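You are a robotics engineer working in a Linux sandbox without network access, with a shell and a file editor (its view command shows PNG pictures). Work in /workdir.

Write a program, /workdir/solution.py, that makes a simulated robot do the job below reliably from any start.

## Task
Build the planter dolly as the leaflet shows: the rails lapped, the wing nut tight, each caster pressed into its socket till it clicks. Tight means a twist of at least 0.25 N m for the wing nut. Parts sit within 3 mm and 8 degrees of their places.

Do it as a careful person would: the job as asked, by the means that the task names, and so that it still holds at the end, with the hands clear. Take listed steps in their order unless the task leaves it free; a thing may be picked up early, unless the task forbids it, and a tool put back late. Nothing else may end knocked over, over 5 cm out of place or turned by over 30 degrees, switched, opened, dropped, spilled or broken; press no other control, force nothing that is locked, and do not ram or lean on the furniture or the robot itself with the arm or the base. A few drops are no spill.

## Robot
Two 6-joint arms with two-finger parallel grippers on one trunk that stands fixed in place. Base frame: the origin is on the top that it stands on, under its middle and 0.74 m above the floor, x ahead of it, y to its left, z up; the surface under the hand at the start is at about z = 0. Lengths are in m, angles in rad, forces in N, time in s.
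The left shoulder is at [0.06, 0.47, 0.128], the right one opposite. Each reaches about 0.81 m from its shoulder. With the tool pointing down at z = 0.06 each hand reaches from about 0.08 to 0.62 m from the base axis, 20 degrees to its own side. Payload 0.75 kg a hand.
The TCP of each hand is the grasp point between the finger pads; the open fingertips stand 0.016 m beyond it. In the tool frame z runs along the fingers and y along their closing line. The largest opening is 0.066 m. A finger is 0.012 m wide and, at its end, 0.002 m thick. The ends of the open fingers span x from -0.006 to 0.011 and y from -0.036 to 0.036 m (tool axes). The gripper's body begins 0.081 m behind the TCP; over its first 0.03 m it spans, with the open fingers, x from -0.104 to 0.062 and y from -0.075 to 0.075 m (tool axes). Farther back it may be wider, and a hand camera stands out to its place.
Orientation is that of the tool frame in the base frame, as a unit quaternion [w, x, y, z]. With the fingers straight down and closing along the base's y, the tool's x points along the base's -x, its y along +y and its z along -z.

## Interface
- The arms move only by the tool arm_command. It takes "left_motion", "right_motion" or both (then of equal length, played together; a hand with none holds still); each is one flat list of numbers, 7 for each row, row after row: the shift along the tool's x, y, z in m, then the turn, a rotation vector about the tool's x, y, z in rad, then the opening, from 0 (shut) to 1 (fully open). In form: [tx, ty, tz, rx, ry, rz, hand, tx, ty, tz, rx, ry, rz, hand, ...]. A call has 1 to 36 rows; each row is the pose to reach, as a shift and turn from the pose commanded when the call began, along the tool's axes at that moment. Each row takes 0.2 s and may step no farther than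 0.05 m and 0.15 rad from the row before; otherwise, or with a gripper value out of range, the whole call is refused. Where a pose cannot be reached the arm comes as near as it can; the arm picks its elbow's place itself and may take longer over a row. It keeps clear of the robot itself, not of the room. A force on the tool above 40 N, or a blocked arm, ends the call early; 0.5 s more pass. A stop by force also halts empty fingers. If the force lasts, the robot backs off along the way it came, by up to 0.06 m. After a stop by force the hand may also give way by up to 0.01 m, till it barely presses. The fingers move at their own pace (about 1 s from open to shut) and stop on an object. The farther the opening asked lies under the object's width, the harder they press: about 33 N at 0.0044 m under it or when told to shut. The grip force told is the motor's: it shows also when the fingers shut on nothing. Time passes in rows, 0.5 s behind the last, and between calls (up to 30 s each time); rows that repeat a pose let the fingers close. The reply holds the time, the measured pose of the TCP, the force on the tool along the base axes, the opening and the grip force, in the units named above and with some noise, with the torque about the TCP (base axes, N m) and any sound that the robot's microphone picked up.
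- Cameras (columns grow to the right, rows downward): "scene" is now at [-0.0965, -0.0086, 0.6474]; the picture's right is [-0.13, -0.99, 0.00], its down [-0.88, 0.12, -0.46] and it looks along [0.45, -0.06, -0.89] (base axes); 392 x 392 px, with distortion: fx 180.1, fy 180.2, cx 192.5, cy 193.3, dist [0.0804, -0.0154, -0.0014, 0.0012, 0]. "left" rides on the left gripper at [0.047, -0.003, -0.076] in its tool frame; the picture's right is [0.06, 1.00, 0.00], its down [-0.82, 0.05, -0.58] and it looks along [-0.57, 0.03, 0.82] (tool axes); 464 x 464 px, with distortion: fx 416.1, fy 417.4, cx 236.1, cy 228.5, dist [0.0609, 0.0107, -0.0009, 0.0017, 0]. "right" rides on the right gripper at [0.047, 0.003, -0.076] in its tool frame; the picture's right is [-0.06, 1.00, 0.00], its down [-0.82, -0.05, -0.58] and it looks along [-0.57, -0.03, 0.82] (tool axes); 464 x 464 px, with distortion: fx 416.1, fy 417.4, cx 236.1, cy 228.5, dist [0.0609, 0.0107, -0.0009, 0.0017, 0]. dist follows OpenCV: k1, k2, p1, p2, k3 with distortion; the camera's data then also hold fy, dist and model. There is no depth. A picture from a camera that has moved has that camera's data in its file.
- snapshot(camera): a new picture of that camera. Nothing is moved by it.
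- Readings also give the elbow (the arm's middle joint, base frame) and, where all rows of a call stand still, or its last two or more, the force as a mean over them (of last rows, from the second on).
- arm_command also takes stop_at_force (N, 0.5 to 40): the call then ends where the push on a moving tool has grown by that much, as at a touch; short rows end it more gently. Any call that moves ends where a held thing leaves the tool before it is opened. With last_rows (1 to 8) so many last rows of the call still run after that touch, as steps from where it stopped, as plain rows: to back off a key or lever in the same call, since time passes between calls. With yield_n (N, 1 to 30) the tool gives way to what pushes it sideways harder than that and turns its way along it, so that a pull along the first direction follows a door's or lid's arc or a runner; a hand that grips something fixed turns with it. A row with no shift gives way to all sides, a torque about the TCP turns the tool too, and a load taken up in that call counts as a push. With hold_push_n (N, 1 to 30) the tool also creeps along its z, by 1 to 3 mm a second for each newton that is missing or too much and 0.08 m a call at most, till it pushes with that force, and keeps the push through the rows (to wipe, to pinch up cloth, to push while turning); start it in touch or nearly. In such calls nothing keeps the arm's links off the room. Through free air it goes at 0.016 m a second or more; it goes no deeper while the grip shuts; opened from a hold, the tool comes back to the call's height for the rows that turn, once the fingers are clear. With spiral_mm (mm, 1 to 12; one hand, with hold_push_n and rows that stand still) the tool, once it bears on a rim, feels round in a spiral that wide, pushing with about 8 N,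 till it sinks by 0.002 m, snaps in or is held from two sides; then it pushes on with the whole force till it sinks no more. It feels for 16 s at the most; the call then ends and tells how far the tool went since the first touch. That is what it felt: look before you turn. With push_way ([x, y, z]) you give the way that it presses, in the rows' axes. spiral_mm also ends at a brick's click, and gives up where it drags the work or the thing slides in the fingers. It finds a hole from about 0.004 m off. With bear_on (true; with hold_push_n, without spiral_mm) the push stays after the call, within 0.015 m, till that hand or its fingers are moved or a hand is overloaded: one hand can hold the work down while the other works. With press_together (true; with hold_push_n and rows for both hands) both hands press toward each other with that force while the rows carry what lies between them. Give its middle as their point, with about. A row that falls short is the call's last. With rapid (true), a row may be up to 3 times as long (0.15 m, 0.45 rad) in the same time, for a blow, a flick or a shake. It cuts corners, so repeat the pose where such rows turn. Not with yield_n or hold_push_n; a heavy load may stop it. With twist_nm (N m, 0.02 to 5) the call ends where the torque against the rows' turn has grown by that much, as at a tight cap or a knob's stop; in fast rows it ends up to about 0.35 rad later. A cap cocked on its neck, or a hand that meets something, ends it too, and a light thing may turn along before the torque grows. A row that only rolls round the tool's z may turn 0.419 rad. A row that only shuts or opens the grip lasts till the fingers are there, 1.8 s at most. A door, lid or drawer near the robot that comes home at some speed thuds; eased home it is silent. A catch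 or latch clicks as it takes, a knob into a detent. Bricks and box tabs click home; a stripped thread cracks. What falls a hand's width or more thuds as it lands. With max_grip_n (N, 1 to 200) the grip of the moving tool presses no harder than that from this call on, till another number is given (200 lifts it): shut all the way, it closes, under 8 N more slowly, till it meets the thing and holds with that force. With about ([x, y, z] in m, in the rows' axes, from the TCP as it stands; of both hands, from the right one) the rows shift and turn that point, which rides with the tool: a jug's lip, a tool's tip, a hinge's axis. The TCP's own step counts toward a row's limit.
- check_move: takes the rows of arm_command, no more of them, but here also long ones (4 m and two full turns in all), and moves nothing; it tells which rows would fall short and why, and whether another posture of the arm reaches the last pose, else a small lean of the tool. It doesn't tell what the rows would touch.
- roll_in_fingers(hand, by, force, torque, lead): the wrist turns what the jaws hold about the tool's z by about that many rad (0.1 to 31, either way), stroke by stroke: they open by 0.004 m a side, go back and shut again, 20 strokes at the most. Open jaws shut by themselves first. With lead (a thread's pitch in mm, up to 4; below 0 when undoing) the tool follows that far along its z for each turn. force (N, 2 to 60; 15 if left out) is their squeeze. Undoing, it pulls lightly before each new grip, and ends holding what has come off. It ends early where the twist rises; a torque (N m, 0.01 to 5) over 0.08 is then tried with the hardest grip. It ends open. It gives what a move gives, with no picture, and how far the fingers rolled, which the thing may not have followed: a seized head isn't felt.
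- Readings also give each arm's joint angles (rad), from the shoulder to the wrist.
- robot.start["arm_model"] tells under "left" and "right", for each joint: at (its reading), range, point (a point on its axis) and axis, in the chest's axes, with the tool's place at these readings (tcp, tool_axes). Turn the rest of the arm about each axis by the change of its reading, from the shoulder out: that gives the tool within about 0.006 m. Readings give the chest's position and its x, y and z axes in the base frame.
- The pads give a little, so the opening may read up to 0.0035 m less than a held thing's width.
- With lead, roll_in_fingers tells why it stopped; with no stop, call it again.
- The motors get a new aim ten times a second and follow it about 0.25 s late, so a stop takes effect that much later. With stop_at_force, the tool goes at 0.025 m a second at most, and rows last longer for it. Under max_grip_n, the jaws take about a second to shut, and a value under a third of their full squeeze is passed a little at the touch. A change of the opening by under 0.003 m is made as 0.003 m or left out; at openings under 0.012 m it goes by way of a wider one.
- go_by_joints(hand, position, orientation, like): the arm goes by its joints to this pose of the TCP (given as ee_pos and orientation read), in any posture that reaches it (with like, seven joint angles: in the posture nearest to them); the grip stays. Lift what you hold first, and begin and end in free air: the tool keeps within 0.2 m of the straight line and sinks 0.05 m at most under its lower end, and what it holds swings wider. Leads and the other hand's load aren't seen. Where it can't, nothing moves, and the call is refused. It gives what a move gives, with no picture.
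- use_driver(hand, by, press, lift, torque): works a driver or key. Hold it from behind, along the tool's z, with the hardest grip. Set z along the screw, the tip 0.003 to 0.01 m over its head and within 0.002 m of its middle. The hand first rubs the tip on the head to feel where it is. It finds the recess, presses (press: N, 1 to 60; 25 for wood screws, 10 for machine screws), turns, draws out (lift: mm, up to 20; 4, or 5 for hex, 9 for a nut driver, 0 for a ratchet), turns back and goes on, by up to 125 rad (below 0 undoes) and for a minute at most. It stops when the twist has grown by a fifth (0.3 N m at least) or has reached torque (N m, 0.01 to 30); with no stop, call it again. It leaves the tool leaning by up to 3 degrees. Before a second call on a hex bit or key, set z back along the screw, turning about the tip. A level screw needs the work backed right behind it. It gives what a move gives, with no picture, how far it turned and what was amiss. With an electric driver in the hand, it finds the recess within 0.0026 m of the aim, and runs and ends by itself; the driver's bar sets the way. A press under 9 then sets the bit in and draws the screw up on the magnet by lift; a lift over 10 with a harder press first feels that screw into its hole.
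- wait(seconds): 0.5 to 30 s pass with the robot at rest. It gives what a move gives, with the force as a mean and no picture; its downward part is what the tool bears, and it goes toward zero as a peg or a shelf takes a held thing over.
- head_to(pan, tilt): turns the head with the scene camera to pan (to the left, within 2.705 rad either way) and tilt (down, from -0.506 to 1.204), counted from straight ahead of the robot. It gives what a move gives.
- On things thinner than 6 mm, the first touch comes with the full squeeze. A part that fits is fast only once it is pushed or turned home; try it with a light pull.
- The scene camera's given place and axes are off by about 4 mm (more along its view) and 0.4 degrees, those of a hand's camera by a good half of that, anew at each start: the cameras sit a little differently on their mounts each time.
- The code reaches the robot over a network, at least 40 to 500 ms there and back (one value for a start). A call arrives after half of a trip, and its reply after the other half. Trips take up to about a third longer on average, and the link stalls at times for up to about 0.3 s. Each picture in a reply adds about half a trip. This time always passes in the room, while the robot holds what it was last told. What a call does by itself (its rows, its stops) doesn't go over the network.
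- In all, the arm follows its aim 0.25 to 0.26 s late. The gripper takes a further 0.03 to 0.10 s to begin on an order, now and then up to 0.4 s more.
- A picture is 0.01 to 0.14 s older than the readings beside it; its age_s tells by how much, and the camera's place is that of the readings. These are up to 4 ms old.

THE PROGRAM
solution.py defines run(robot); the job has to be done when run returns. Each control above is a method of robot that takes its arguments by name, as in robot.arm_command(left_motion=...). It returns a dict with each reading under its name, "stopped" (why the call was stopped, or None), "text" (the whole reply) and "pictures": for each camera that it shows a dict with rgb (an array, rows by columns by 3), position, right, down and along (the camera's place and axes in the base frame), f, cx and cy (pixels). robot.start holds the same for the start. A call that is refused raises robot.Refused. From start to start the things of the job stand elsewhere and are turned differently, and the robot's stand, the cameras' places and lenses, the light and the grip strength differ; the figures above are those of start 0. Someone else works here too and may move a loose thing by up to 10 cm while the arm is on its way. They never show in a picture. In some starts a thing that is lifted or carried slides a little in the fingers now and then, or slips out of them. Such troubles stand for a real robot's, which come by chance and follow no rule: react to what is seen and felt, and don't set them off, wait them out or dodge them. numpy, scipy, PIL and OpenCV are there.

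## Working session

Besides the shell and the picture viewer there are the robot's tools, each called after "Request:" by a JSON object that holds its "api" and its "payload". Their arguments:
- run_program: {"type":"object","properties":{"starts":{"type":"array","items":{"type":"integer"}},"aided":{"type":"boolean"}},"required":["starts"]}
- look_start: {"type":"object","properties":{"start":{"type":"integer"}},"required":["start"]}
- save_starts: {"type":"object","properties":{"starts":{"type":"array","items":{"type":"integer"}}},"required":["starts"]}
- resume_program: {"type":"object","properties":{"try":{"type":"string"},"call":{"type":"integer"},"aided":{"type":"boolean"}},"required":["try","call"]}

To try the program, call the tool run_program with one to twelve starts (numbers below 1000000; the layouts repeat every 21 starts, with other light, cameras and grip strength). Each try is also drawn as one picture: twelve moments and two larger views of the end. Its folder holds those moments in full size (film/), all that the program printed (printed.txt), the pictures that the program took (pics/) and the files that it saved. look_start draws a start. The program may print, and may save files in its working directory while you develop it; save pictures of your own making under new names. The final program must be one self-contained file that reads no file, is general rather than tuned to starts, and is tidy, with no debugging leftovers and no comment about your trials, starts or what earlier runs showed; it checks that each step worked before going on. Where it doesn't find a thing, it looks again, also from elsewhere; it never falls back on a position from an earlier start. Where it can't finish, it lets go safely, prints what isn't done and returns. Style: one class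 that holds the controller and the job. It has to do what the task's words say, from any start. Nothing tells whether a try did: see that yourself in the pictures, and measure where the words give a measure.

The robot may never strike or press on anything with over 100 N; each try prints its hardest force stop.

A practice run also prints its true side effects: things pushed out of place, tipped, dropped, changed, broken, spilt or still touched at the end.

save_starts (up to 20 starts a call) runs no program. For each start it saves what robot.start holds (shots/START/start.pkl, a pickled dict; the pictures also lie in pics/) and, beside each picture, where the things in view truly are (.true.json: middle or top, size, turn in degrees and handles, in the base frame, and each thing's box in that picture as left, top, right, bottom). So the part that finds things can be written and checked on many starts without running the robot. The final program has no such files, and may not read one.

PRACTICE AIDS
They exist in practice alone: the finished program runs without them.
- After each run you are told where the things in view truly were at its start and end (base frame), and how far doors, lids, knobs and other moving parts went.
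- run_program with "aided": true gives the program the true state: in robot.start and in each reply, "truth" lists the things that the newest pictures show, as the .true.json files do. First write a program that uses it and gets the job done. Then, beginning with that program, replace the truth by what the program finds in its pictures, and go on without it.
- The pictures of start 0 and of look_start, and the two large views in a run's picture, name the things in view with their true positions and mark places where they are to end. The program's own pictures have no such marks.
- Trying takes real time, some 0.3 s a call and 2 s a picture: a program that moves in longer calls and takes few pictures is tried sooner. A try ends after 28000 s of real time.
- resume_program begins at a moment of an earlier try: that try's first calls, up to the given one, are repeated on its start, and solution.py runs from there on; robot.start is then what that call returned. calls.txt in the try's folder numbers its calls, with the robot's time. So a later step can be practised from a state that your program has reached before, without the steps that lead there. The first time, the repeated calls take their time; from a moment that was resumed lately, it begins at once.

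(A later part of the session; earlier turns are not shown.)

```bash
cd /workdir; cat src/70_plan.py src/80_hands.py
```

```text
    # ------------------------------------------------------------ planning

    def rooms(self, without=(), added=()):
        """Height maps widened by ever smaller margins, each with what it costs to need no more than that."""
        heights = np.maximum(self.terrain(without), height_map(added))
        return [(widened(heights, margin * MM), cost) for margin, cost in ((12, 0), (7, 0.6), (3.5, 2.5))]

    def stance(self, hand, pose, grasp, rooms, backing):
        """Cost and joint angles for taking up this tool pose with open jaws, coming from backing; None if it cannot."""
        if pose[2, 2] > -0.55:
            return None
        q, before = (self.joints(hand, shifted(pose, share * backing), 0.02) for share in (0, 1))
        if q is None or before is None or np.abs(q - before).max() > 1:
            return None
        points = apply(pose, gripper_points(min(grasp.width + 2 * JAW_GAP, 66 * MM)))
        for heights, cost in rooms:
            if all(headroom(heights, points + share * backing) > 1.4 * MM for share in (0, 0.3, 0.6, 1)):
                return cost + max(strain(q), strain(before)) + 4 * (1 + pose[2, 2]), q
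        return None

    def stances(self, poses, grasps, rooms, picking, hands=HANDS):
        """The ways to hold a part in one of these poses, cheapest first."""
        found = []
        for grasp, pose in itertools.product(grasps, poses):
            tool = pose @ grasp.pose if picking else shifted(pose @ grasp.pose, UP * grasp.early)
            for hand in hands if tool[2, 2] < -0.55 and abs(tool[2, 1]) < 0.45 else ():
                way = self.stance(hand, tool, grasp, rooms, -tool[:3, 2] * BACK_OFF if picking else UP * HOVER)
                if way:
                    found.append(Record(hand=hand, grasp=grasp, pose=pose, q=way[1],
                                        cost=way[0] + grasp.cost / 2 + self.mishaps[hand, id(grasp)]))
        return sorted(found, key=lambda way: way.cost)

    @staticmethod
    def paired(picks, places):
        """The cheapest pick and place that use the same hand and grasp; None if there are none."""
        pairs = [(pick, place) for pick in picks for place in places
                 if pick.hand == place.hand and pick.grasp is place.grasp]
        return min(pairs, key=lambda p: p[0].cost + p[1].cost + 0.15 * np.abs(p[0].q - p[1].q).max(), default=None)

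    def free_spots(self, item, towards, teams):
        """Places where a part may be put down for a while, best first; a hand of each team is to reach them."""
        taken = self.terrain([item]) > 0
        if self.site is not None:
            taken |= height_map(self.rails()) > 0
        spots = np.mgrid[0.1:0.52:0.03, self.area[0, 1] + 0.1:self.area[1, 1] - 0.1:0.03].reshape(2, -1).T
        spare = free_room(taken)[cell_of(spots)] - min(item.kind.shape.radius, 0.05)
        cost = (np.linalg.norm(spots - middle_of(item)[:2], axis=1) + np.linalg.norm(spots - towards[:2], axis=1)
                + 12 * np.maximum(0.06 - spare, 0))
        for team in filter(None, teams):
            reach = np.min([np.linalg.norm(spots - SHOULDER[hand][:2], axis=1) for hand in team], axis=0)
            cost += np.interp(reach, (0, 0.3, 0.5, 0.6, 0.7), (0.6, 0, 0, 0.2, 1.5))
        return [spots[k] for k in np.argsort(cost) if spare[k] > 0.02], widened(np.uint8(taken), 0.018)

    def layovers(self, item, towards, *teams):
        """Groups of resting poses for a part, one group for each free spot."""
        spots, taken = self.free_spots(item, towards, teams)
        for spot in spots:
            poses = [turn @ pose for pose in LAYOVERS[item.kind.name] for turn in spun(frame(place=(*spot, 0)), 12)]
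            yield [pose for pose in poses if not taken[cell_of(apply(pose, item.kind.shape.skin))].any()]

    def first_legs(self, picks, pose, rooms):
        """The cheapest of these picks with the place that puts the part down in this pose; None if there is none."""
        return self.paired(picks, [way for pick in picks
                                   for way in self.stances([pose], [pick.grasp], rooms, False, [pick.hand])])

    def onward(self, item, pose, places, rooms):
        """The cheapest of these places with the pick that takes the part from this pose; None if there is none."""
        poses = spun(pose, 12 if abs(pose[2, 2]) > 0.9 else 4) if item.kind is SOCKET else [pose]
        return self.paired([way for place in places
                            for way in self.stances(poses, [place.grasp], rooms, True, [place.hand])], places)

    def via_layover(self, item, picks, places, layovers, rooms, limit):
        """The pick and place that begin the cheapest way by a layover to one of the places, if it costs under limit."""
        best, finds = None, 0
        for poses in layovers if places else ():
            if limit < picks[0].cost + places[0].cost + LAYOVER_COST + 3 or finds > 5:
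                break
            for pose in poses:
                there = self.first_legs(picks, pose, rooms)
                onward = there and self.onward(item, pose, places, rooms)
                if onward and sum(way.cost for way in there + onward) + LAYOVER_COST < limit:
                    best, limit = there, sum(way.cost for way in there + onward) + LAYOVER_COST
            finds += limit < math.inf
        return best

    def plan(self, item, goals, grasps, aside):
        """A pick and a place that bring a part to one of the goals, else to where it can better be taken from.

        Returns the pick, the place, and whether that place is a goal; None if there is no way.
        """
        rooms, usual = self.rooms([item]), GRASPS[item.kind.name]
        picks = self.stances(same_looking(item), usual if grasps is None else usual + grasps, rooms, True)
        places = self.stances(goals, grasps or usual, rooms, False)
        if item.kind in (SOCKET, CASTER):
            places = [way for way in places if (way.pose @ way.grasp.pose @ self.arms[way.hand].mount)[2, 2] < -0.6]
        if not picks or not (places or aside):
            return None
        direct = None if aside else self.paired(picks, places)
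        limit = direct[0].cost + direct[1].cost if direct else math.inf
        picks, places = one_of_each(picks), one_of_each(places)
        teams = ({way.hand for way in ways} for ways in (picks, places))
        layovers = list(itertools.islice(self.layovers(item, goals[0][:3, 3], *teams), 60))
        for _ in range(3):
            legs = self.via_layover(item, picks, places, layovers, rooms, limit)
            if aside and not legs:
                legs = next(filter(None, (self.first_legs(picks, pose, rooms) for pose in sum(layovers, []))), None)
            if legs or direct:
                return (*legs, False) if legs else (*direct, True)
            stepping = [pose for pose in sum(layovers[::6], []) if self.onward(item, pose, places, rooms)]
            places = one_of_each(self.stances(stepping, usual, rooms, False))
        return None

    def sweeps(self, item):
        """The ways for the fingertips to push a part along the table: (cost, hand, first pose, last pose)."""
        around, room = self.rooms(), free_room(self.terrain([item]))
        beside = self.rooms([item] + [other for other in self.things if other.kind in SMALL_PARTS and not other.built])
        points, middle = apply(item.pose, item.kind.shape.skin), middle_of(item)
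        for way in spun(frame(place=(*middle[:2], max(points[:, 2].min(), 0) + 5 * MM))):
            ahead, local = way[:3, 0], apply(inverse(way), points)
            touch = local[np.abs(local[:, 1]) < 9 * MM, 0].min(initial=0)
            gaps = np.array([room[cell_of(points + ahead * SWEEP * share)] for share in (0.3, 0.6, 1)])
            merit = 100 * min(gaps[-1].min(), 0.03) - 60 * (gaps == 0).mean()
            merit -= 10 * max(np.linalg.norm(middle + ahead * SWEEP - self.site[:3, 3]), 0.25)
            for hand, grasp in itertools.product(HANDS, SWEEPS):
                start, end = (shifted(way @ grasp.pose, ahead * (touch + by)) for by in (-25 * MM, SWEEP))
                ways = (self.stance(hand, start, grasp, around, UP * HOVER),
                        self.stance(hand, end, grasp, beside, (start - end)[:3, 3]))
                if all(ways):
                    yield (ways[0][0] + ways[1][0]) / 2 + grasp.cost - merit, hand, start, end

    def sites(self):
        """Poses for the bolt rail at which the whole dolly has room and is in reach, best first."""
        rail = self.first(BOLT_RAIL)
        grid = np.mgrid[0.14:0.44:0.01, -0.36:0.37:0.01, 0:math.pi:5 * DEG].reshape(3, -1).T
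        grid = np.r_[[[*rail.pose[:2, 3], heading(rail.pose)]], grid]
        along = np.linspace(-0.135, 0.135, 13)[:, None]
        way = np.c_[np.cos(grid[:, 2]), np.sin(grid[:, 2])][:, None]
        bolt, cross = (grid[:, None, :2] + along * axis for axis in (way, way[..., ::-1] * [-1, 1]))

        def gap(things, points):
            return free_room(height_map(things))[cell_of(points)].min(1) - 26 * MM

        both = np.concatenate([bolt, cross], axis=1)
        fixed = gap([item for item in self.things if item.kind.name not in GRASPS] + self.robot_parts, both)
        reach = np.min([np.linalg.norm(both[:, [0, 6, 12, 13, 25]] - SHOULDER[hand][:2], axis=2) for hand in HANDS], 0)
        cost = 40 * np.maximum(0.035 - fixed, 0) + 25 * np.maximum(reach - 0.52, 0).sum(1) + 0.8
        cost += 2.0 * (gap([self.first(CROSS_RAIL)], bolt) < SITE_MARGIN)
        for item in self.things:
            if item.kind.name in GRASPS:
                spans = [np.maximum(np.linalg.norm(grid[:, :2] - SHOULDER[hand][:2], axis=1),
                                    np.linalg.norm((middle_of(item) - SHOULDER[hand])[:2]) - 0.05) for hand in HANDS]
                cost += np.interp(np.minimum(*spans), [0.56, 0.64], [0, 0.7])
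            if item.kind in SMALL_PARTS:
                cost += np.interp(gap([item], both), [SITE_MARGIN, SITE_MARGIN + MM, 0.08], [0.7, 0.25, 0])
        from_mast = np.linalg.norm(both, axis=2).min(1)
        cost += 40 * np.maximum(0.17 - from_mast, 0)
        cost[0] -= 0.8
        usable = (fixed > 0.012) & (from_mast > 0.125)
        usable &= (reach.max(1) < 0.575) & (reach[:, 1] < 0.56) & (reach.min(1) > 0.2)
        usable &= (both[..., 1] > self.area[0, 1] + 0.04).all(1) & (both[..., 1] < self.area[1, 1] - 0.04).all(1)
        return [frame(rz(grid[k, 2]), (*grid[k, :2], 0)) for k in np.argsort(cost) if usable[k]][:400]

    def first(self, of_kind):
        return next((item for item in self.things if item.kind is of_kind), None)

    # ------------------------------------------------------------ picking and placing

    def reachable(self, hand, pose):
        q = self.joints(hand, pose, -0.03)
        if q is None:
            raise RuntimeError(f'the {hand} arm does not reach that far')
        return q

    def pick(self, item, way):
        """Takes a part the planned way, having seen that it is still there."""
        hand, grasp, arm = way.hand, way.grasp, self.arms[way.hand]
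        label = inverse(item.pose) @ way.pose

        def aim(back):
            return item.pose @ label @ grasp.pose @ frame(place=(0, 0, -back))

        self.mishaps[hand, id(grasp)] += 1
        arm.opening = opening_for(grasp.width + 2 * JAW_GAP)
        self.travel(hand, self.reachable(hand, aim(BACK_OFF)))
        self.confirm(item, self.look(hand))
        self.glide(hand, aim(16 * MM))
        self.settle(hand, grasp.spot, apply(aim(16 * MM), grasp.spot), 2 * MM, 2)
        self.glide(hand, aim(3 * MM))
        item.pose = item.pose @ label
        self.shut_on(hand, item, grasp, 0.9 * MM)
        self.mishaps[hand, id(grasp)] -= 1

    def shut_on(self, hand, item, grasp, tolerance):
        """Centres the open jaws on a part and shuts them."""
        arm = self.arms[hand]
        if self.settle(hand, grasp.spot, apply(item.pose @ grasp.pose, grasp.spot), tolerance) > 5 * MM:
            raise RuntimeError(f'the fingers do not get round the {item.kind.name}')
        self.set_jaws(hand, 0)
        self.note('shut', hand, to_twist(inverse(item.pose @ grasp.pose) @ self.tool(hand)), arm.width * 1000)
        if abs(arm.width - grasp.width) > GRIP_TOLERANCE:
            raise RuntimeError(f'the fingers missed the {item.kind.name}')
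        arm.held, arm.grasp, arm.grip = item, grasp, inverse(self.tool(hand)) @ item.pose
        arm.grip[1, 3] -= apply(arm.grip @ grasp.pose, grasp.spot)[1]

    def hover(self, hand, goal, lift):
        """The tool pose that holds the part this high over its goal."""
        return shifted(goal @ inverse(self.arms[hand].grip), UP * lift)

    def let_go(self, hand, height=HOVER):
        """Opens the jaws and draws the hand straight up."""
        arm = self.arms[hand]
        arm.held = None
        self.set_jaws(hand, arm.width + 2 * JAW_GAP)
        self.lift(hand, height)

    def lift(self, hand, height):
        points = self.moving_points(hand)
        path = self.raised(hand, self.arms[hand].q, apply(self.tool(hand), points)[:, 2].min() + height, points)
        if path and len(path) > 1:
            self.follow(hand, path[1:])

    def put_down(self, hand, goal):
        """Sets the held part down on a level top."""
        arm, item = self.arms[hand], self.arms[hand].held
        self.travel(hand, self.reachable(hand, self.hover(hand, goal, HOVER)))
        self.check_grip(hand, self.look(hand))
        self.glide(hand, self.hover(hand, goal, 10 * MM))
        self.glide(hand, self.hover(hand, goal, 3 * MM))
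        self.settle(hand, arm.grip[:3, 3], goal[:3, 3], 1.0 * MM, 2)
        self.note('down', hand, to_twist(inverse(goal) @ self.tool(hand) @ arm.grip))
        item.pose = shifted(goal, (self.tool(hand) @ arm.grip - goal)[:3, 3] * [1, 1, 0])
        self.let_go(hand)

    def fetch(self, items, goals, grasps=None):
        """Gets one of these parts into a hand so that it can go to one of the goals; returns that hand and goal."""
        for _ in range(5):
            item, (pick, place, direct) = self.first_plan(items, goals, grasps)
            self.pick(item, pick)
            if direct:
                return place.hand, place.pose
            self.put_down(place.hand, place.pose)
            items = [item]
        raise RuntimeError(f'no good hold on the {item.kind.name} was found')

    def first_plan(self, items, goals, grasps=None, aside=False):
        """The first of these parts that can be moved, with its plan. If none can, one is swept to another spot."""
        for item in items:
            legs = self.plan(item, goals, grasps, aside)
            if legs:
                return item, legs
        self.dislodge(items[0])
        raise RuntimeError(f'there was no way to move the {items[0].kind.name} from where it lay')

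    def dislodge(self, item):
        """Pushes a part a little way out from where the fingers cannot get round it."""
        for _, hand, start, end in sorted(self.sweeps(item), key=lambda sweep: sweep[0])[:1]:
            self.arms[hand].opening = opening_for(8 * MM)
            self.travel(hand, self.reachable(hand, shifted(start, UP * HOVER)))
            self.glide(hand, shifted(start, UP * 6 * MM))
            self.settle(hand, np.zeros(3), start[:3, 3], 1.5 * MM, 2)
            self.glide(hand, end, stride=5 * MM)
            self.lift(hand, HOVER)

    # ------------------------------------------------------------ fitting parts together

    def line_up(self, hand, base, seat, way_in):
        """Looks at the held part and at its seat on the base, from a pose that shows both; returns the seat's pose."""
        goal = base.pose @ seat
        over = self.hover(hand, goal, way_in.travel + HOVER)
        mouth = frame(place=apply(goal, way_in.tip) + UP * way_in.travel)
        ring = np.array([apply(turn, (radius * MM, 0, 2 * MM)) for turn in spun(mouth, 12) for radius in (10, 20)])
        ahead, left = unit(np.cross(over[:3, 1], UP)), over[:3, 1]
        options = [self.joints(hand, shifted(over, x * ahead + y * left + z * UP)) for x in np.arange(-3, 4) * 0.02
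                   for y in (0, *both_ways(0.04, 0.06, 0.08)) for z in (0, 0.03)]
        options = self.free_poses(hand, [q for q in options if q is not None], 8 * MM)
        self.travel(hand, min(options, default=self.reachable(hand, over), key=lambda q: 2.5 * apart(
            self.tool(hand, q), over)[0] - self.visible_share(hand, q, ring, base)))
        view = self.look(hand)
        self.check_grip(hand, view)
        if apart(self.hover(hand, goal, way_in.travel + HOVER), over)[0] > 25 * MM:
            raise RuntimeError(f'the {self.arms[hand].held.kind.name} has shifted in the fingers')
        seen = self.confirm(base, view, mouth[:3, 3])
        return shifted(base.pose @ seat, UP * (apply(seen @ inverse(base.pose), mouth[:3, 3]) - mouth[:3, 3]))

    def descend(self, hand, point, start, distance):
        """Lowers a point of the tool from over start, till that far below it or till a light touch stops it.

        Round about start it hardly sinks while it is off the line. Returns how far below start it has got.
        """
        offset, lead = apply(self.tool(hand), point) - start, 0
        while -offset[2] < distance - 0.5 * MM and lead < 14 * MM and not self.reply['stopped']:
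            depth = -offset[2]
            astray = abs(depth) < 3 * MM and distance > 0 and np.linalg.norm(offset[:2]) > 0.8 * MM
            step = 0.7 * MM if astray else min(3 * MM, distance + MM - depth)
            if depth < 4 * MM:
                offset = self.nudge(hand, point, start - UP * (depth + step), stride=2 * MM, slack=CREEP)
                offset[2] -= depth + step
            else:
                self.glide(hand, shifted(self.tool(hand), -UP * step), stride=2 * MM)
                offset = apply(self.tool(hand), point) - start
            short = depth + step + offset[2]
            lead = max(lead + short, 0) if short > 0.3 * step else 0
            self.note('feed', offset * 1000, np.array(self.reply[f'{hand}_contact_force']), lead * 1000)
            if short > 0.5 * step and lead > 2.5 * MM and self.reply[f'{hand}_contact_force'][2] > TOUCH_FORCE:
                break
        self.ease(hand, min(lead, 7 * MM) + MM)
        return -offset[2]

    def feed(self, hand, goal, way_in):
        """Lowers the held part into its seat as far as it slides with a light touch; returns how far it is in."""
        tip = apply(self.arms[hand].grip, way_in.tip)
        mouth = apply(goal, way_in.tip) + UP * way_in.travel
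        for gap in (25 * MM, 10 * MM):
            self.glide(hand, self.hover(hand, goal, way_in.travel + gap))
        self.nudge(hand, tip, mouth + UP * 7 * MM)
        self.settle(hand, tip, mouth + UP * 4 * MM, 0.7 * MM, 4)
        return self.descend(hand, tip, mouth, way_in.travel)

    def wiggle(self, hand, wanted):
        """Turns the held part to and fro under a light push till it sinks as far as wanted; returns how far it sank."""
        height = self.tool(hand)[2, 3]
        for turn in (2.5, -5, 5, -2.5):
            self.bear(hand, 6, turn * DEG, 0.5 * DEG)
            self.note('wiggle', self.tool(hand)[:3, 3] * 1000, height * 1000, np.array(self.reply[f'{hand}_contact_force']))
            if height - self.tool(hand)[2, 3] > wanted:
                break
        self.relax(hand)
        return height - self.tool(hand)[2, 3]

    def insert(self, hand, base, goal):
        """Enters the held part into its seat, looking anew and trying round about if it lands on the rim."""
        item, seat = self.arms[hand].held, inverse(base.pose) @ goal
        way_in = ENTRIES[item.kind.name]
        for x, y, turn in RETRIES:
            goal = self.line_up(hand, base, seat, way_in) @ frame(rz(turn * DEG))
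            depth = self.feed(hand, shifted(goal, rz(heading(self.tool(hand))) @ [x * MM, y * MM, 0]), way_in)
            if item.kind is CROSS_RAIL and way_in.safe / 2 < depth <= way_in.safe:
                depth += self.wiggle(hand, way_in.safe + 0.5 * MM - depth)
            self.note('insert', item.kind.name, x, y, depth * 1000, (goal - base.pose @ seat)[2, 3] * 1000)
            if depth > way_in.safe:
                item.built, item.pose = True, base.pose @ seat
                return depth
            if depth < -6 * MM:
                break
        raise RuntimeError(f'the {item.kind.name} does not go in')

    def press(self, item):
        """Presses a part with the fingertips, harder and harder; True once it is down or, if a caster, has clicked."""
        ways = self.stances([shifted(item.pose, UP * 16 * MM)], PRESSES[item.kind.name], self.rooms([item]), True)
        if not ways:
            raise RuntimeError(f'there is no room to press the {item.kind.name}')
        hand, grasp, arm = ways[0].hand, ways[0].grasp, self.arms[ways[0].hand]
        self.mishaps[hand, id(grasp)] += 1
        aim = item.pose @ grasp.pose
        arm.opening = opening_for(40 * MM)
        self.travel(hand, self.reachable(hand, shifted(aim, UP * HOVER)))
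        top = apply(aim, grasp.spot)
        shown = self.lapped() if item.kind is CROSS_RAIL else item
        seen = self.located(shown, self.look(hand), SEATED_SPREAD, top, swing=0.5 if item.kind is CASTER else 0.1)
        if seen is None:
            raise RuntimeError(f'the {item.kind.name} is not in its seat')
        aside = (apply(seen @ inverse(shown.pose), top) - top) * [1, 1, 0]
        top, arm.opening = top + aside, opening_for(grasp.width)
        self.glide(hand, shifted(aim, aside + UP * 22 * MM))
        self.settle(hand, grasp.spot, top + UP * 17 * MM, 1.2 * MM, 3)
        self.descend(hand, grasp.spot, top, 0)
        for force in range(10, 32, 3) if item.kind is CASTER else range(7, 20, 3):
            self.bear(hand, force)
            height = (apply(self.tool(hand), grasp.spot) - top)[2]
            home = self.clicked if item.kind is CASTER else abs(height) < SEAT_TOLERANCE
            self.note('press', force, (apply(self.tool(hand), grasp.spot) - top) * 1000, np.array(self.reply[f'{hand}_contact_force']), self.clicked, bool(self.reply['stopped']))
            if home or self.reply['stopped'] or height < -2 * SEAT_TOLERANCE:
                break
        self.lift(hand, HOVER)
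        self.mishaps[hand, id(grasp)] -= home
        return home
```

```bash
cd /workdir; cat src/85_nut.py src/90_job.py; cat dev/devrun.py
```

```text
    # ------------------------------------------------------------ the wing nut

    def regrip_nut(self, hand, nut, home):
        """Opens the jaws, turns the wrist back, sees where nut and dolly are now, and takes the nut again."""
        arm = self.arms[hand]
        nut.pose = frame(rz(heading(self.tool(hand) @ arm.grip)), nut.pose[:3, 3])
        arm.held = None
        self.relax(hand)
        self.set_jaws(hand, NUT_SWING)
        sunk = (nut.pose @ arm.grasp.pose - self.tool(hand))[2, 3]
        if sunk > 2 * MM:
            self.glide(hand, shifted(self.tool(hand), UP * sunk))
        starts = [(self.joints(hand, nut.pose @ grasp.pose, -0.03), grasp) for grasp in NUT_TURNING]
        starts = [(q, grasp) for q, grasp in starts if q is not None]
        if not starts:
            raise RuntimeError(f'the {hand} arm does not reach the wing nut')
        q, grasp = min(starts, key=lambda start: start[0][5])
        self.follow(hand, [q])
        view = self.look(hand)
        self.confirm(self.lapped(), view, nut.pose[:3, 3], 0.5)
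        seen = self.located(nut, view, (0.0003, 0.0003, 0.002, 0.001, 0.001, 0.2), stray=0, swing=0.6)
        if seen is not None:
            nut.pose = frame(rz(heading(seen)), (*nut.pose[:2, 3], max((seen[2, 3] + nut.pose[2, 3]) / 2, RAIL_TOP)))
        homeward = np.clip((home - nut.pose[:3, 3]) * [0.2, 0.2, 0], -0.7 * MM, 0.7 * MM)
        self.shut_on(hand, thing(NUT, shifted(nut.pose, homeward)), grasp, 1.3 * MM)

    def stroke(self, hand, nut, readings):
        """Turns the nut as far as the wrist goes, in short steps where it bites; True once the twist shows it tight.

        The hand bears down meanwhile, so that the dolly does not turn along. The readings so far tell the
        wrist's own friction.
        """
        arm, twists, wary = self.arms[hand], [0.0], 0
        lowest = RAIL_TOP + FINGERTIP + 1.5 * MM
        while arm.q[5] < STROKE_END + (0.2 if wary else -0.05) and self.tool(hand)[2, 3] > lowest:
            begun = arm.q[5]
            if wary:
                self.bear(hand, 13, 0.05)
            else:
                stride = 0.06 if nut.pose[2, 3] < RAIL_TOP + 3.5 * MM else 0.3
                self.bear(hand, 7, min(27 * stride, STROKE_END - begun), stride, twist_nm=0.12)
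            nut.pose[2, 3] = max(nut.pose[2, 3] - NUT_PITCH * (arm.q[5] - begun) / (2 * math.pi), RAIL_TOP)
            readings.append(self.reply[f'{hand}_moment'][2])
            twists.append(readings[-1] - np.clip(np.median(readings), 0.05, 0.25))
            self.note('stroke', arm.q[5], self.tool(hand)[:3, 3] * 1000, nut.pose[2, 3] * 1000, twists[-1], arm.width * 1000)
            wary = 2 if self.reply['stopped'] or twists[-1] > 0.13 else max(wary - 1, 0)
            if min(twists[-2:]) > NUT_TWIST or min(twists[-5:]) > 0.75 * NUT_TWIST:
                return True
        return False

    def tighten(self, nut):
        """Runs the nut down the bolt by half turns, and tightens it."""
        hand = next((hand for hand, arm in self.arms.items() if arm.held), None)
        if hand is None:
            ways = self.stances([nut.pose], NUT_TURNING, self.rooms([nut]), True)
            if not ways:
                raise RuntimeError('there is no room to turn the wing nut')
            hand = ways[0].hand
            self.pick(nut, ways[0])
        home, readings = nut.pose[:3, 3].copy(), [0.08] * 9
        for _ in range(24):
            if self.stroke(hand, nut, readings):
                break
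            self.regrip_nut(hand, nut, home)
        else:
            raise RuntimeError('the wing nut does not get tight')
        nut.pose = frame(rz(heading(self.tool(hand) @ self.arms[hand].grip)), nut.pose[:3, 3])
        self.relax(hand)
        self.let_go(hand)
        if nut.pose[2, 3] > RAIL_TOP + 2.5 * MM:
            raise RuntimeError('the wing nut is stuck above the rail')

    # ------------------------------------------------------------ the job

    def rails(self):
        """Both rails, where they are or are to be on the dolly."""
        bolt, cross = (self.first(of_kind) for of_kind in RAILS)
        bolt = bolt if bolt.built else thing(BOLT_RAIL, self.site)
        return [bolt, cross if cross.built else thing(CROSS_RAIL, bolt.pose @ LAPPED)]

    def lapped(self):
        """Both rails as one thing."""
        return Record(kind=FRAME, pose=self.first(BOLT_RAIL).pose, built=True, done=True)

    def seats(self, of_kind):
        """The free places for parts of a kind, each with the part that it lies on."""
        rails = self.rails()
        if of_kind is CROSS_RAIL:
            return [(rails[0], pose) for pose in spun(rails[1].pose, 2)]
        if of_kind is NUT:
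            return [(rails[0], pose) for pose in spun(shifted(rails[0].pose, UP * RAIL_TOP), 12)]
        places = [(rail, rail.pose @ frame(place=(x, 0, RAIL_TOP - SOCKET_NECK)))
                  for rail in rails for x in (-HOLE_SPAN, HOLE_SPAN)]
        if of_kind is CASTER:
            sockets = self.parts(SOCKET, True) or [thing(SOCKET, pose) for _, pose in places]
            places = [(socket, shifted(socket.pose, UP * SOCKET_HEIGHT)) for socket in sockets]
        return [(base, turned) for base, pose in places for turned in spun(pose)
                if all(apart(item.pose, pose)[0] > 0.05 for item in self.parts(of_kind, True))]

    def parts(self, of_kind, built):
        """The parts of a kind that are on the dolly, or are not; the nearest to it first."""
        parts = [item for item in self.things if item.kind is of_kind and item.built == built]
        return sorted(parts, key=lambda item: np.linalg.norm(middle_of(item) - self.site[:3, 3]))

    def choose_site(self):
        rooms = self.rooms([item for item in self.things if item.kind.name in GRASPS])
        for self.site in self.sites():
            wanted = [(spun(rail.pose, 2), GRASPS[rail.kind.name]) for rail in self.rails()]
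            wanted += [([pose], NUT_TURNING) for _, pose in self.seats(NUT)[:6]]
            wanted += [([pose], PRESSES[CASTER.name]) for _, pose in self.seats(CASTER)[::24]]
            if all(self.stances(poses, grasps, rooms, False) for poses, grasps in wanted):
                return
        raise RuntimeError('there is no room for the dolly')

    def clear_site(self, rail):
        """Moves aside the loose parts that lie where this rail is to go, or that the dolly would shut in."""
        kept = widened(height_map([rail]), SITE_MARGIN - 4 * MM)
        dolly = self.rails() + [thing(CASTER, pose) for _, pose in self.seats(CASTER)[::6]]
        for item in self.things:
            if item.kind.name not in GRASPS or item.built or item.kind is rail.kind:
                continue
            in_the_way = kept[cell_of(apply(item.pose, item.kind.shape.skin))].any()
            if not in_the_way and item.kind not in RAILS:
                poses, grasps = same_looking(item), GRASPS[item.kind.name]
                before, after = (self.stances(poses, grasps, self.rooms([item], added), True)
                                 for added in ([], dolly if item.kind is CASTER else dolly[:2]))
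                in_the_way = before and (not after or after[0].cost > before[0].cost + 3)
            if in_the_way:
                goals = [pose for _, pose in self.seats(item.kind)]
                _, (pick, place, _) = self.first_plan([item], goals, aside=True)
                self.pick(item, pick)
                self.put_down(place.hand, place.pose)

    def turn_over(self, rail):
        """Lays a rail that has fallen over down the right way up; on its way it is stood on its end."""
        layovers = itertools.islice(self.layovers(rail, self.site[:3, 3], HANDS), 0, 120, 6)
        goals = [pose for poses in layovers for pose in poses if pose[2, 2] > 0.9]
        if not goals:
            raise RuntimeError(f'there is no room to turn the {rail.kind.name} over')
        self.put_down(*self.fetch([rail], goals, RAIL_TURNING))

    def lay_bolt_rail(self):
        rail = self.first(BOLT_RAIL)
        self.choose_site()
        self.clear_site(self.rails()[0])
        if apart(rail.pose, self.site)[0] > 2 * MM or abs(wrap(heading(rail.pose) - heading(self.site), math.pi)) > DEG:
            self.put_down(*self.fetch([rail], spun(self.site, 2)))
        rail.built = True

    def stand_up_nut(self, nut):
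        """Sets the nut upright on a rail, where the fingers can take it from above."""
        spots = [rail.pose @ frame(place=(x, 0, RAIL_TOP)) for rail in self.rails() for x in (-0.07, 0.07)]
        rooms = self.rooms([nut])
        goals = [pose for spot in spots for pose in spun(spot, 12) if self.stances([pose], NUT_TURNING, rooms, True)]
        if not goals:
            raise RuntimeError('there is no room to stand the wing nut up')
        self.put_down(*self.fetch([nut], goals))

    def mount(self, of_kind):
        """Takes a loose part of this kind and enters it into a free seat."""
        items = self.parts(of_kind, False)
        if not items:
            raise RuntimeError(f'a {of_kind.name} is missing')
        if of_kind is CROSS_RAIL:
            self.clear_site(self.rails()[1])
        if of_kind is NUT and items[0].pose[2, 2] < 0.9:
            self.stand_up_nut(items[0])
        seats = [(base, inverse(base.pose) @ pose, pose) for base, pose in self.seats(of_kind)]
        hand, goal = self.fetch(items, [pose for *_, pose in seats], NUT_TURNING if of_kind is NUT else None)
        base, seat, _ = next(entry for entry in seats if entry[2] is goal)
        item, self.clicked = self.arms[hand].held, False
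        depth = self.insert(hand, base, base.pose @ seat)
        if of_kind is NUT:
            item.pose[2, 3] = BOLT_TOP - depth
        else:
            item.done = of_kind is SOCKET and depth > SOCKET_NECK - SEAT_TOLERANCE
            self.let_go(hand)

    def fasten(self, item):
        """Makes a part that sits on the dolly fast, and checks that it is home."""
        if item.kind is NUT:
            self.tighten(item)
            item.done = True
            if not self.find_dolly(self.views_of(item.pose[:3, 3], 0.33, 0)):
                raise RuntimeError('the dolly is not where it was')
        elif not (item.kind is CASTER and self.clicked) and not self.press(item):
            item.built = item.kind is CASTER
            raise RuntimeError(f'the {item.kind.name} is not home in its seat')
        item.done = True

    def advance(self):
        """Does the next step of the leaflet; False if there is none left."""
        for rail in map(self.first, RAILS):
            if rail.pose[2, 2] < 0.75:
                self.turn_over(rail)
        if not self.first(BOLT_RAIL).built:
            self.lay_bolt_rail()
            return True
        for of_kind in STEPS:
            for item in self.parts(of_kind, True):
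                if not item.done:
                    self.fasten(item)
                    return True
            if len(self.parts(of_kind, True)) < of_kind.count:
                self.mount(of_kind)
                return True
        return False

    def free_hands(self):
        """Puts down what a hand still holds, and lifts the hands clear."""
        for hand, arm in self.arms.items():
            if arm.held and not arm.held.built:
                rooms = self.rooms()
                layovers = itertools.islice(self.layovers(arm.held, self.site[:3, 3], [hand]), 80)
                ways = (way for poses in layovers for way in self.stances(poses, [arm.grasp], rooms, False, [hand]))
                with suppress(RuntimeError, StopIteration):
                    self.put_down(hand, next(ways).pose)
            if self.tool(hand)[2, 3] < 0.15:
                self.let_go(hand, 0.1)

    def build(self):
        """The whole job. After a setback the table is surveyed anew, and the work goes on from what is there."""
        troubles, setbacks = (RuntimeError, ValueError, self.robot.Refused), Counter()
        while max(setbacks.values(), default=0) < SETBACKS:
            try:
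                self.survey()
                while self.advance():
                    pass
                break
            except troubles as trouble:
                print(f'Setback: {trouble}')
                setbacks[sum(item.done for item in self.things)] += 1
                with suppress(*troubles):
                    self.free_hands()
        for hand in HANDS:
            with suppress(*troubles):
                self.park(hand)
        counts = {k.name: k.count - sum(item.kind is k and item.done for item in self.things) for k in STEPS}
        undone = ', '.join(f'{count} x {name}' for name, count in counts.items() if count)
        print(f'Not fitted: {undone}' if undone else 'The dolly is built.')


def run(robot):
    DollyBuilder(robot).build()
"""dev harness: checkpoints, overlays, logging"""
import sys,time,pickle,os,io,traceback
sys.path.insert(0,'/workdir/dev')
import hook
G=hook.load();globals().update(G)
np.set_printoptions(precision=2,suppress=True,linewidth=200)
def registry():
    R={}
    for n,v in G.items():
        if isinstance(v,Record) and hasattr(v,'shape'): R['k:'+v.name]=v
        if isinstance(v,list) and v and isinstance(v[0],Record) and hasattr(v[0],'spot'):
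            for i,g in enumerate(v): R[f'{n}:{i}']=g
    for n,l in GRASPS.items():
        for i,g in enumerate(l): R[f'g:{n}:{i}']=g
    return R
REG=registry();IDS={id(v):k for k,v in REG.items() if k.startswith('k:')}
class P(pickle.Pickler):
    def persistent_id(s,o): return IDS.get(id(o))
class U(pickle.Unpickler):
    def persistent_load(s,k): return REG[k]
def dump(o,f): P(open(f,'wb')).dump(o)
def undump(f): return U(open(f,'rb')).load()
class Proxy:
    def __init__(s,robot,n=0): s.r=robot;s.n=n;s.start=robot.start;s.Refused=robot.Refused;s.log=open('replies.txt','w');s.truth=None
    def __getattr__(s,name):
        f=getattr(s.r,name)
        def call(**k):
            s.n+=1
            r=f(**k)
            if r.get('truth'): s.truth=r['truth']
            opt={a:b for a,b in k.items() if 'motion' not in a}
            rows=[len(b)//7 for a,b in k.items() if 'motion' in a]
            if name!='snapshot': s.log.write(f'#{s.n} {name} {rows} {opt}\n{r.get("text")}\n');s.log.flush()
            return r
        return call
def fmt(x):
    if isinstance(x,np.ndarray) and x.shape==(6,): return '[%s mm %s deg]'%((x[:3]*1000).round(1),(x[3:]/DEG).round(1))
    if isinstance(x,float): return '%.3f'%x
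    return str(x)
def overlay(view,pairs,scale=2):
    im=cv2.resize(view.rgb,None,fx=scale,fy=scale,interpolation=cv2.INTER_CUBIC)
    for model,pose,col in pairs:
        for p in edge_samples(model,pose,view,(),6).pixels: cv2.circle(im,tuple(int(round(v)) for v in (p+.5)*scale-.5),1,col,-1)
    return im
class Dev(DollyBuilder):
    def say(s,*a):
        line=' '.join([f'#{s.robot.n}',*[fmt(x) for x in a]]);open('detail.txt','a').write(line+'\n')
        if a[0] not in s.quiet: print(line,flush=True)
    quiet=('settle','feed','sighted','held','shut','down','stroke')
    def note(s,what,*a):
        if what in('sighted','held'):
            item,view,found,extra=a
            before=item.pose if what=='sighted' else view.tool@s.arms[view.hand].grip
            d=np.r_[apply(found.pose,item.kind.shape.middle)-apply(before,item.kind.shape.middle),to_twist(found.pose@inverse(before))[3:]]
            s.say(what,item.kind.name,'score %.2f/%.2f'%(found.score,found.weakest),extra,*([d] if what=='sighted' else []))
            name=f'v{s.robot.n:03d}_{what}'
            cv2.imwrite(name+'.jpg',overlay(view,[(item.kind.shape,before,(255,0,0)),(item.kind.shape,found.pose,(0,255,0))])[:,:,::-1])
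            dump((hook.slim(view),item.kind,before,found.pose,[thing(o.kind,o.pose) for o in s.things if o is not item],s.arms[view.hand].width),name+'.pkl')
        else: s.say(what,*a)
    def ck(s,label=''):
        dump({k:v for k,v in vars(s).items() if k!='robot'},f'ck{s.robot.n}.pkl');s.say('CK',label,'t=%.0f'%s.reply['time_s'])
    def status(s,hand,label=''):
        r=s.reply;s.say(label,(s.tool(hand)[:3,3]*1000).round(1),'F',np.array(r[hand+'_contact_force']),'M',np.array(r[hand+'_moment']),'w %.1f'%(r[hand+'_width']*1000),r['stopped'] or '')
    def shot(s,hand,name=None):
        v=s.look(hand);cv2.imwrite(name or f'v{s.robot.n:03d}_shot.jpg',cv2.resize(v.rgb,None,fx=2,fy=2,interpolation=cv2.INTER_CUBIC)[:,:,::-1]);return v
def begin(robot,ck=None):
    if ck is None:
        b=Dev(Proxy(robot))
        for a in b.arms.values(): a.given_mount=a.mount
        return b
    b=Dev.__new__(Dev);vars(b).update(undump('/workdir/runs/'+ck));b.robot=Proxy(robot,int(ck.split('/ck')[1][:-4]));b.mishaps=Counter();[vars(a).setdefault('tints',[]) for a in b.arms.values()];vars(b).setdefault('clicked',False);vars(b).setdefault('walls',walls(b.area[:,1]));return b
def full(robot,ck=None,until=None):
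    b=begin(robot,ck);adv=lambda:DollyBuilder.advance(b);sur=lambda:DollyBuilder.survey(b)
    def advance():
        r=adv();b.ck();return r and not (until and b.first(until).done)
    def survey():
        if ck and not b.robot.__dict__.get('once'): b.robot.once=1;return
        try: sur()
        finally: b.say('survey',[(i.kind.name[:3],(middle_of(i)*1000).round().astype(int).tolist()) for i in b.things])
        b.ck()
    Dev.advance=lambda s:advance();Dev.survey=lambda s:survey()
    b.quiet=Dev.quiet+('CK','press','survey','insert')
    b.build();b.say('END t=%.0f cpu=%.0f'%(b.reply['time_s'],time.process_time()))
    return b
def rearm(b,run):
    a=undump(f'/workdir/runs/{run}/arms.pkl')
    for h in HANDS:
        for k in('given_mount','mount','correction','base'): setattr(b.arms[h],k,getattr(a[h],k))
def butter(p,most=4):
    """practice only: let go of carried things now and then"""
    rng=np.random.default_rng(int(os.getcwd().split('start')[-1].split('/')[0])+int(time.time())%1000 if 'start' in os.getcwd() else None);S=Record(armed=False,n=0)
    def pick(s,item,way):
        DollyBuilder.pick(s,item,way);S.armed=rng.random()<p and S.n<most
    def send(s,hand,poses,**o):
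        arm=s.arms[hand]
        if S.armed and arm.held and len(poses)>4:
            S.armed=False;S.n+=1;k=int(rng.integers(2,len(poses)-1));wide=opening_for(arm.width+.012)
            rows=[float(v) for i,pose in enumerate(poses[:k+3]) for v in (*to_twist(pose),wide if i>=k else arm.opening)]
            s.read(s.robot.arm_command(**{f'{hand}_motion':rows}));arm.play=np.zeros(6);s.say('DROP',arm.held.kind.name,s.tool(hand)[:3,3]*1000);poses=[np.eye(4)];o={}
        DollyBuilder.send(s,hand,poses,**o)
    Dev.pick=pick;Dev.send=send
def railfall(most=3):
    """practice only: drop rails early in their carries"""
    rng=np.random.default_rng(int(time.time())%1000+int(os.getcwd().split('start')[-1].split('/')[0]) if 'start' in os.getcwd() else None);S=Record(armed=False,n=0)
    def pick(s,item,way):
        DollyBuilder.pick(s,item,way);S.armed=item.kind in RAILS and S.n<most and item.pose[2,2]>.9
    def send(s,hand,poses,**o):
        arm=s.arms[hand]
        if S.armed and arm.held and len(poses)>6:
            S.armed=False;S.n+=1;k=int(rng.integers(4,min(len(poses)-1,14)));wide=opening_for(arm.width+.008)
            rows=[float(v) for i,pose in enumerate(poses[:k+3]) for v in (*to_twist(pose),wide if i>=k else arm.opening)]
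            s.read(s.robot.arm_command(**{f'{hand}_motion':rows}));arm.play=np.zeros(6);s.say('DROP',arm.held.kind.name,s.tool(hand)[:3,3]*1000);poses=[np.eye(4)];o={}
        DollyBuilder.send(s,hand,poses,**o)
    Dev.pick=pick;Dev.send=send
```

```bash
cd /workdir; ls runs/053_start31 runs/053_start31/pics | head -40; cat runs/053_start31/calls.txt | awk '{print $1,$2,$4}' | tr '\n' ';'; echo; tail -c 1500 runs/053_start31/replies.txt; free -m
```

```text
runs/053_start31:
calls.txt
film
film.png
pics
printed.txt
replies.txt
solution.py

runs/053_start31/pics:
000_left.json
000_left.png
000_right.json
000_right.png
000_scene.json
000_scene.png
005_left.json
005_left.png
009_left.json
009_left.png
012_left.json
012_left.png
016_left.json
016_left.png
020_left.json
020_left.png
024_left.json
024_left.png
028_left.json
028_left.png
033_left.json
033_left.png
037_left.json
037_left.png
041_left.json
041_left.png
045_left.json
045_left.png
050_right.json
050_right.png
1 5.0 arm_command;2 8.0 arm_command;3 9.2 wait;4 9.4 snapshot;5 12.7 arm_command;6 13.9 wait;7 14.2 snapshot;8 16.8 arm_command;9 17.9 wait;10 18.2 snapshot;11 25.4 arm_command;12 26.6 wait;13 26.8 snapshot;14 31.2 arm_command;15 32.4 wait;16 32.6 snapshot;17 36.4 arm_command;18 37.6 wait;19 37.8 snapshot;20 40.8 arm_command;21 42.0 wait;22 42.1 snapshot;23 50.3 arm_command;24 51.5 arm_command;25 52.7 wait;26 52.9 snapshot;27 58.5 arm_command;28 59.7 wait;29 59.9 snapshot;30 63.9 arm_command;31 65.1 wait;32 65.3 snapshot;33 68.3 arm_command;34 69.5 wait;35 69.7 snapshot;36 77.6 arm_command;37 79.6 arm_command;38 80.8 wait;39 81.0 snapshot;40 84.4 arm_command;41 85.6 wait;42 85.8 snapshot;43 88.3 arm_command;44 89.5 wait;45 89.8 snapshot;46 98.0 arm_command;47 99.7 arm_command;48 101.0 wait;49 101.2 snapshot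;50 109.3 arm_command;51 110.2 arm_command;52 111.5 wait;53 111.7 snapshot;54 114.4 arm_command;55 115.6 wait;56 115.8 snapshot;57 119.0 arm_command;58 120.2 wait;59 120.4 snapshot;60 125.9 arm_command;61 127.1 wait;62 127.3 snapshot;63 129.7 arm_command;64 130.9 wait;65 131.1 snapshot;66 134.7 arm_command;67 135.9 wait;68 136.1 snapshot;69 139.3 arm_command;70 140.5 wait;71 140.7 snapshot;72 169.2 arm_command;73 172.8 arm_command;74 174.0 wait;75 174.2 snapshot;76 176.6 arm_command;77 177.8 wait;78 178.1 snapshot;79 184.4 arm_command;80 185.7 wait;81 185.8 snapshot;82 188.6 arm_command;83 189.8 wait;84 190.1 snapshot;85 197.2 arm_command;86 198.4 wait;87 198.6 snapshot;88 201.6 arm_command;89 202.8 wait;90 203.1 snapshot;91 211.1 arm_command;92 212.3 wait;93 212.5 snapshot;94 216.4 arm_command;95 217.7 wait;96 217.9 snapshot;97 222.0 arm_command;98 223.2 wait;99 223.4 snapshot;100 226.6 arm_command;101 227.8 wait;102 228.0 snapshot;103 236.2 arm_command;104 238.3 arm_command;105 239.5 wait;106 239.7 snapshot;107 245.7 arm_command;108 249.8 arm_command;109 251.0 wait;110 251.2 snapshot;111 253.8 arm_command;112 254.9 wait;113 255.2 snapshot;114 262.5 arm_command;115 263.7 wait;116 263.9 snapshot;117 268.1 arm_command;118 269.3 wait;119 269.5 snapshot;120 274.0 arm_command;121 275.2 wait;122 275.4 snapshot;123 278.1 arm_command;124 279.3 wait;125 279.5 snapshot;126 286.7 arm_command;127 287.9 wait;128 288.1 snapshot;129 292.1 arm_command;130 293.4 wait;131 293.6 snapshot;132 297.1 arm_command;133 298.3 wait;134 298.5 snapshot;135 301.9 arm_command;136 303.1 wait;137 303.3 snapshot;138 309.9 arm_command;139 311.1 wait;140 311.2 snapshot;
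eft_grip_force: 0.1
left_joint angles: [-0.363, -0.319, 0.0, 1.855, 0.044, 1.602, 0.192]
left_elbow: [0.0251, 0.457, 0.432]
right_ee_pos: [0.2578, -0.0274, 0.2355]
right_orientation: [-0.054, -0.504, 0.861, -0.033]
right_contact_force: [-7.4, -14.9, -7.6]
right_moment: [0.17, -0.13, -0.01]
right_width: 0.066
right_grip_force: 0.1
right_joint angles: [1.147, 0.644, 0.0, 0.583, 0.01, 2.042, 0.091]
right_elbow: [0.1539, -0.2631, 0.3321]
right joints allow a turn about the tool's z of: [2.967, -3.142]
chest position: [-0.0, 0.0001, 0.128]
chest axes: [[1.0, 0.0, 0.0], [0.0, 1.0, 0.0], [0.0, 0.0, 1.0]]
head pan, tilt: [0.133, 1.035]
#139 wait [] {'seconds': 0.5}
time_s: 311.1
left_ee_pos: [0.3086, 0.5552, 0.2425]
left_orientation: [0.003, -0.273, 0.962, -0.022]
left_contact_force: [-0.1, -0.1, 1.0]
left_mean force: [1.03, 0.28, 0.13]
left_moment: [-0.03, 0.01, 0.02]
left_width: 0.066
left_grip_force: 0.0
left_joint angles: [-0.363, -0.319, 0.0, 1.855, 0.044, 1.602, 0.192]
left_elbow: [0.0251, 0.457, 0.432]
right_ee_pos: [0.258, -0.027, 0.2358]
right_orientation: [-0.053, -0.502, 0.862, -0.033]
right_contact_force: [-7.2, -13.4, -6.2]
right_mean force: [-6.88, -14.5, -7.43]
right_moment: [0.14, -0.1, -0.01]
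right_width: 0.066
right_grip_force: 0.1
right_joint angles: [1.147, 0.646, 0.0, 0.578, 0.01, 2.044, 0.096]
right_elbow: [0.154, -0.2618, 0.3322]
chest position: [-0.0, 0.0001, 0.128]
chest axes: [[1.0, 0.0, 0.0], [0.0, 1.0, 0.0], [0.0, 0.0, 1.0]]
head pan, tilt: [0.133, 1.035]
               total        used        free      shared  buff/cache   available
Mem:            3984         348        3138          13         738        3636
Swap:              0           0           0
```

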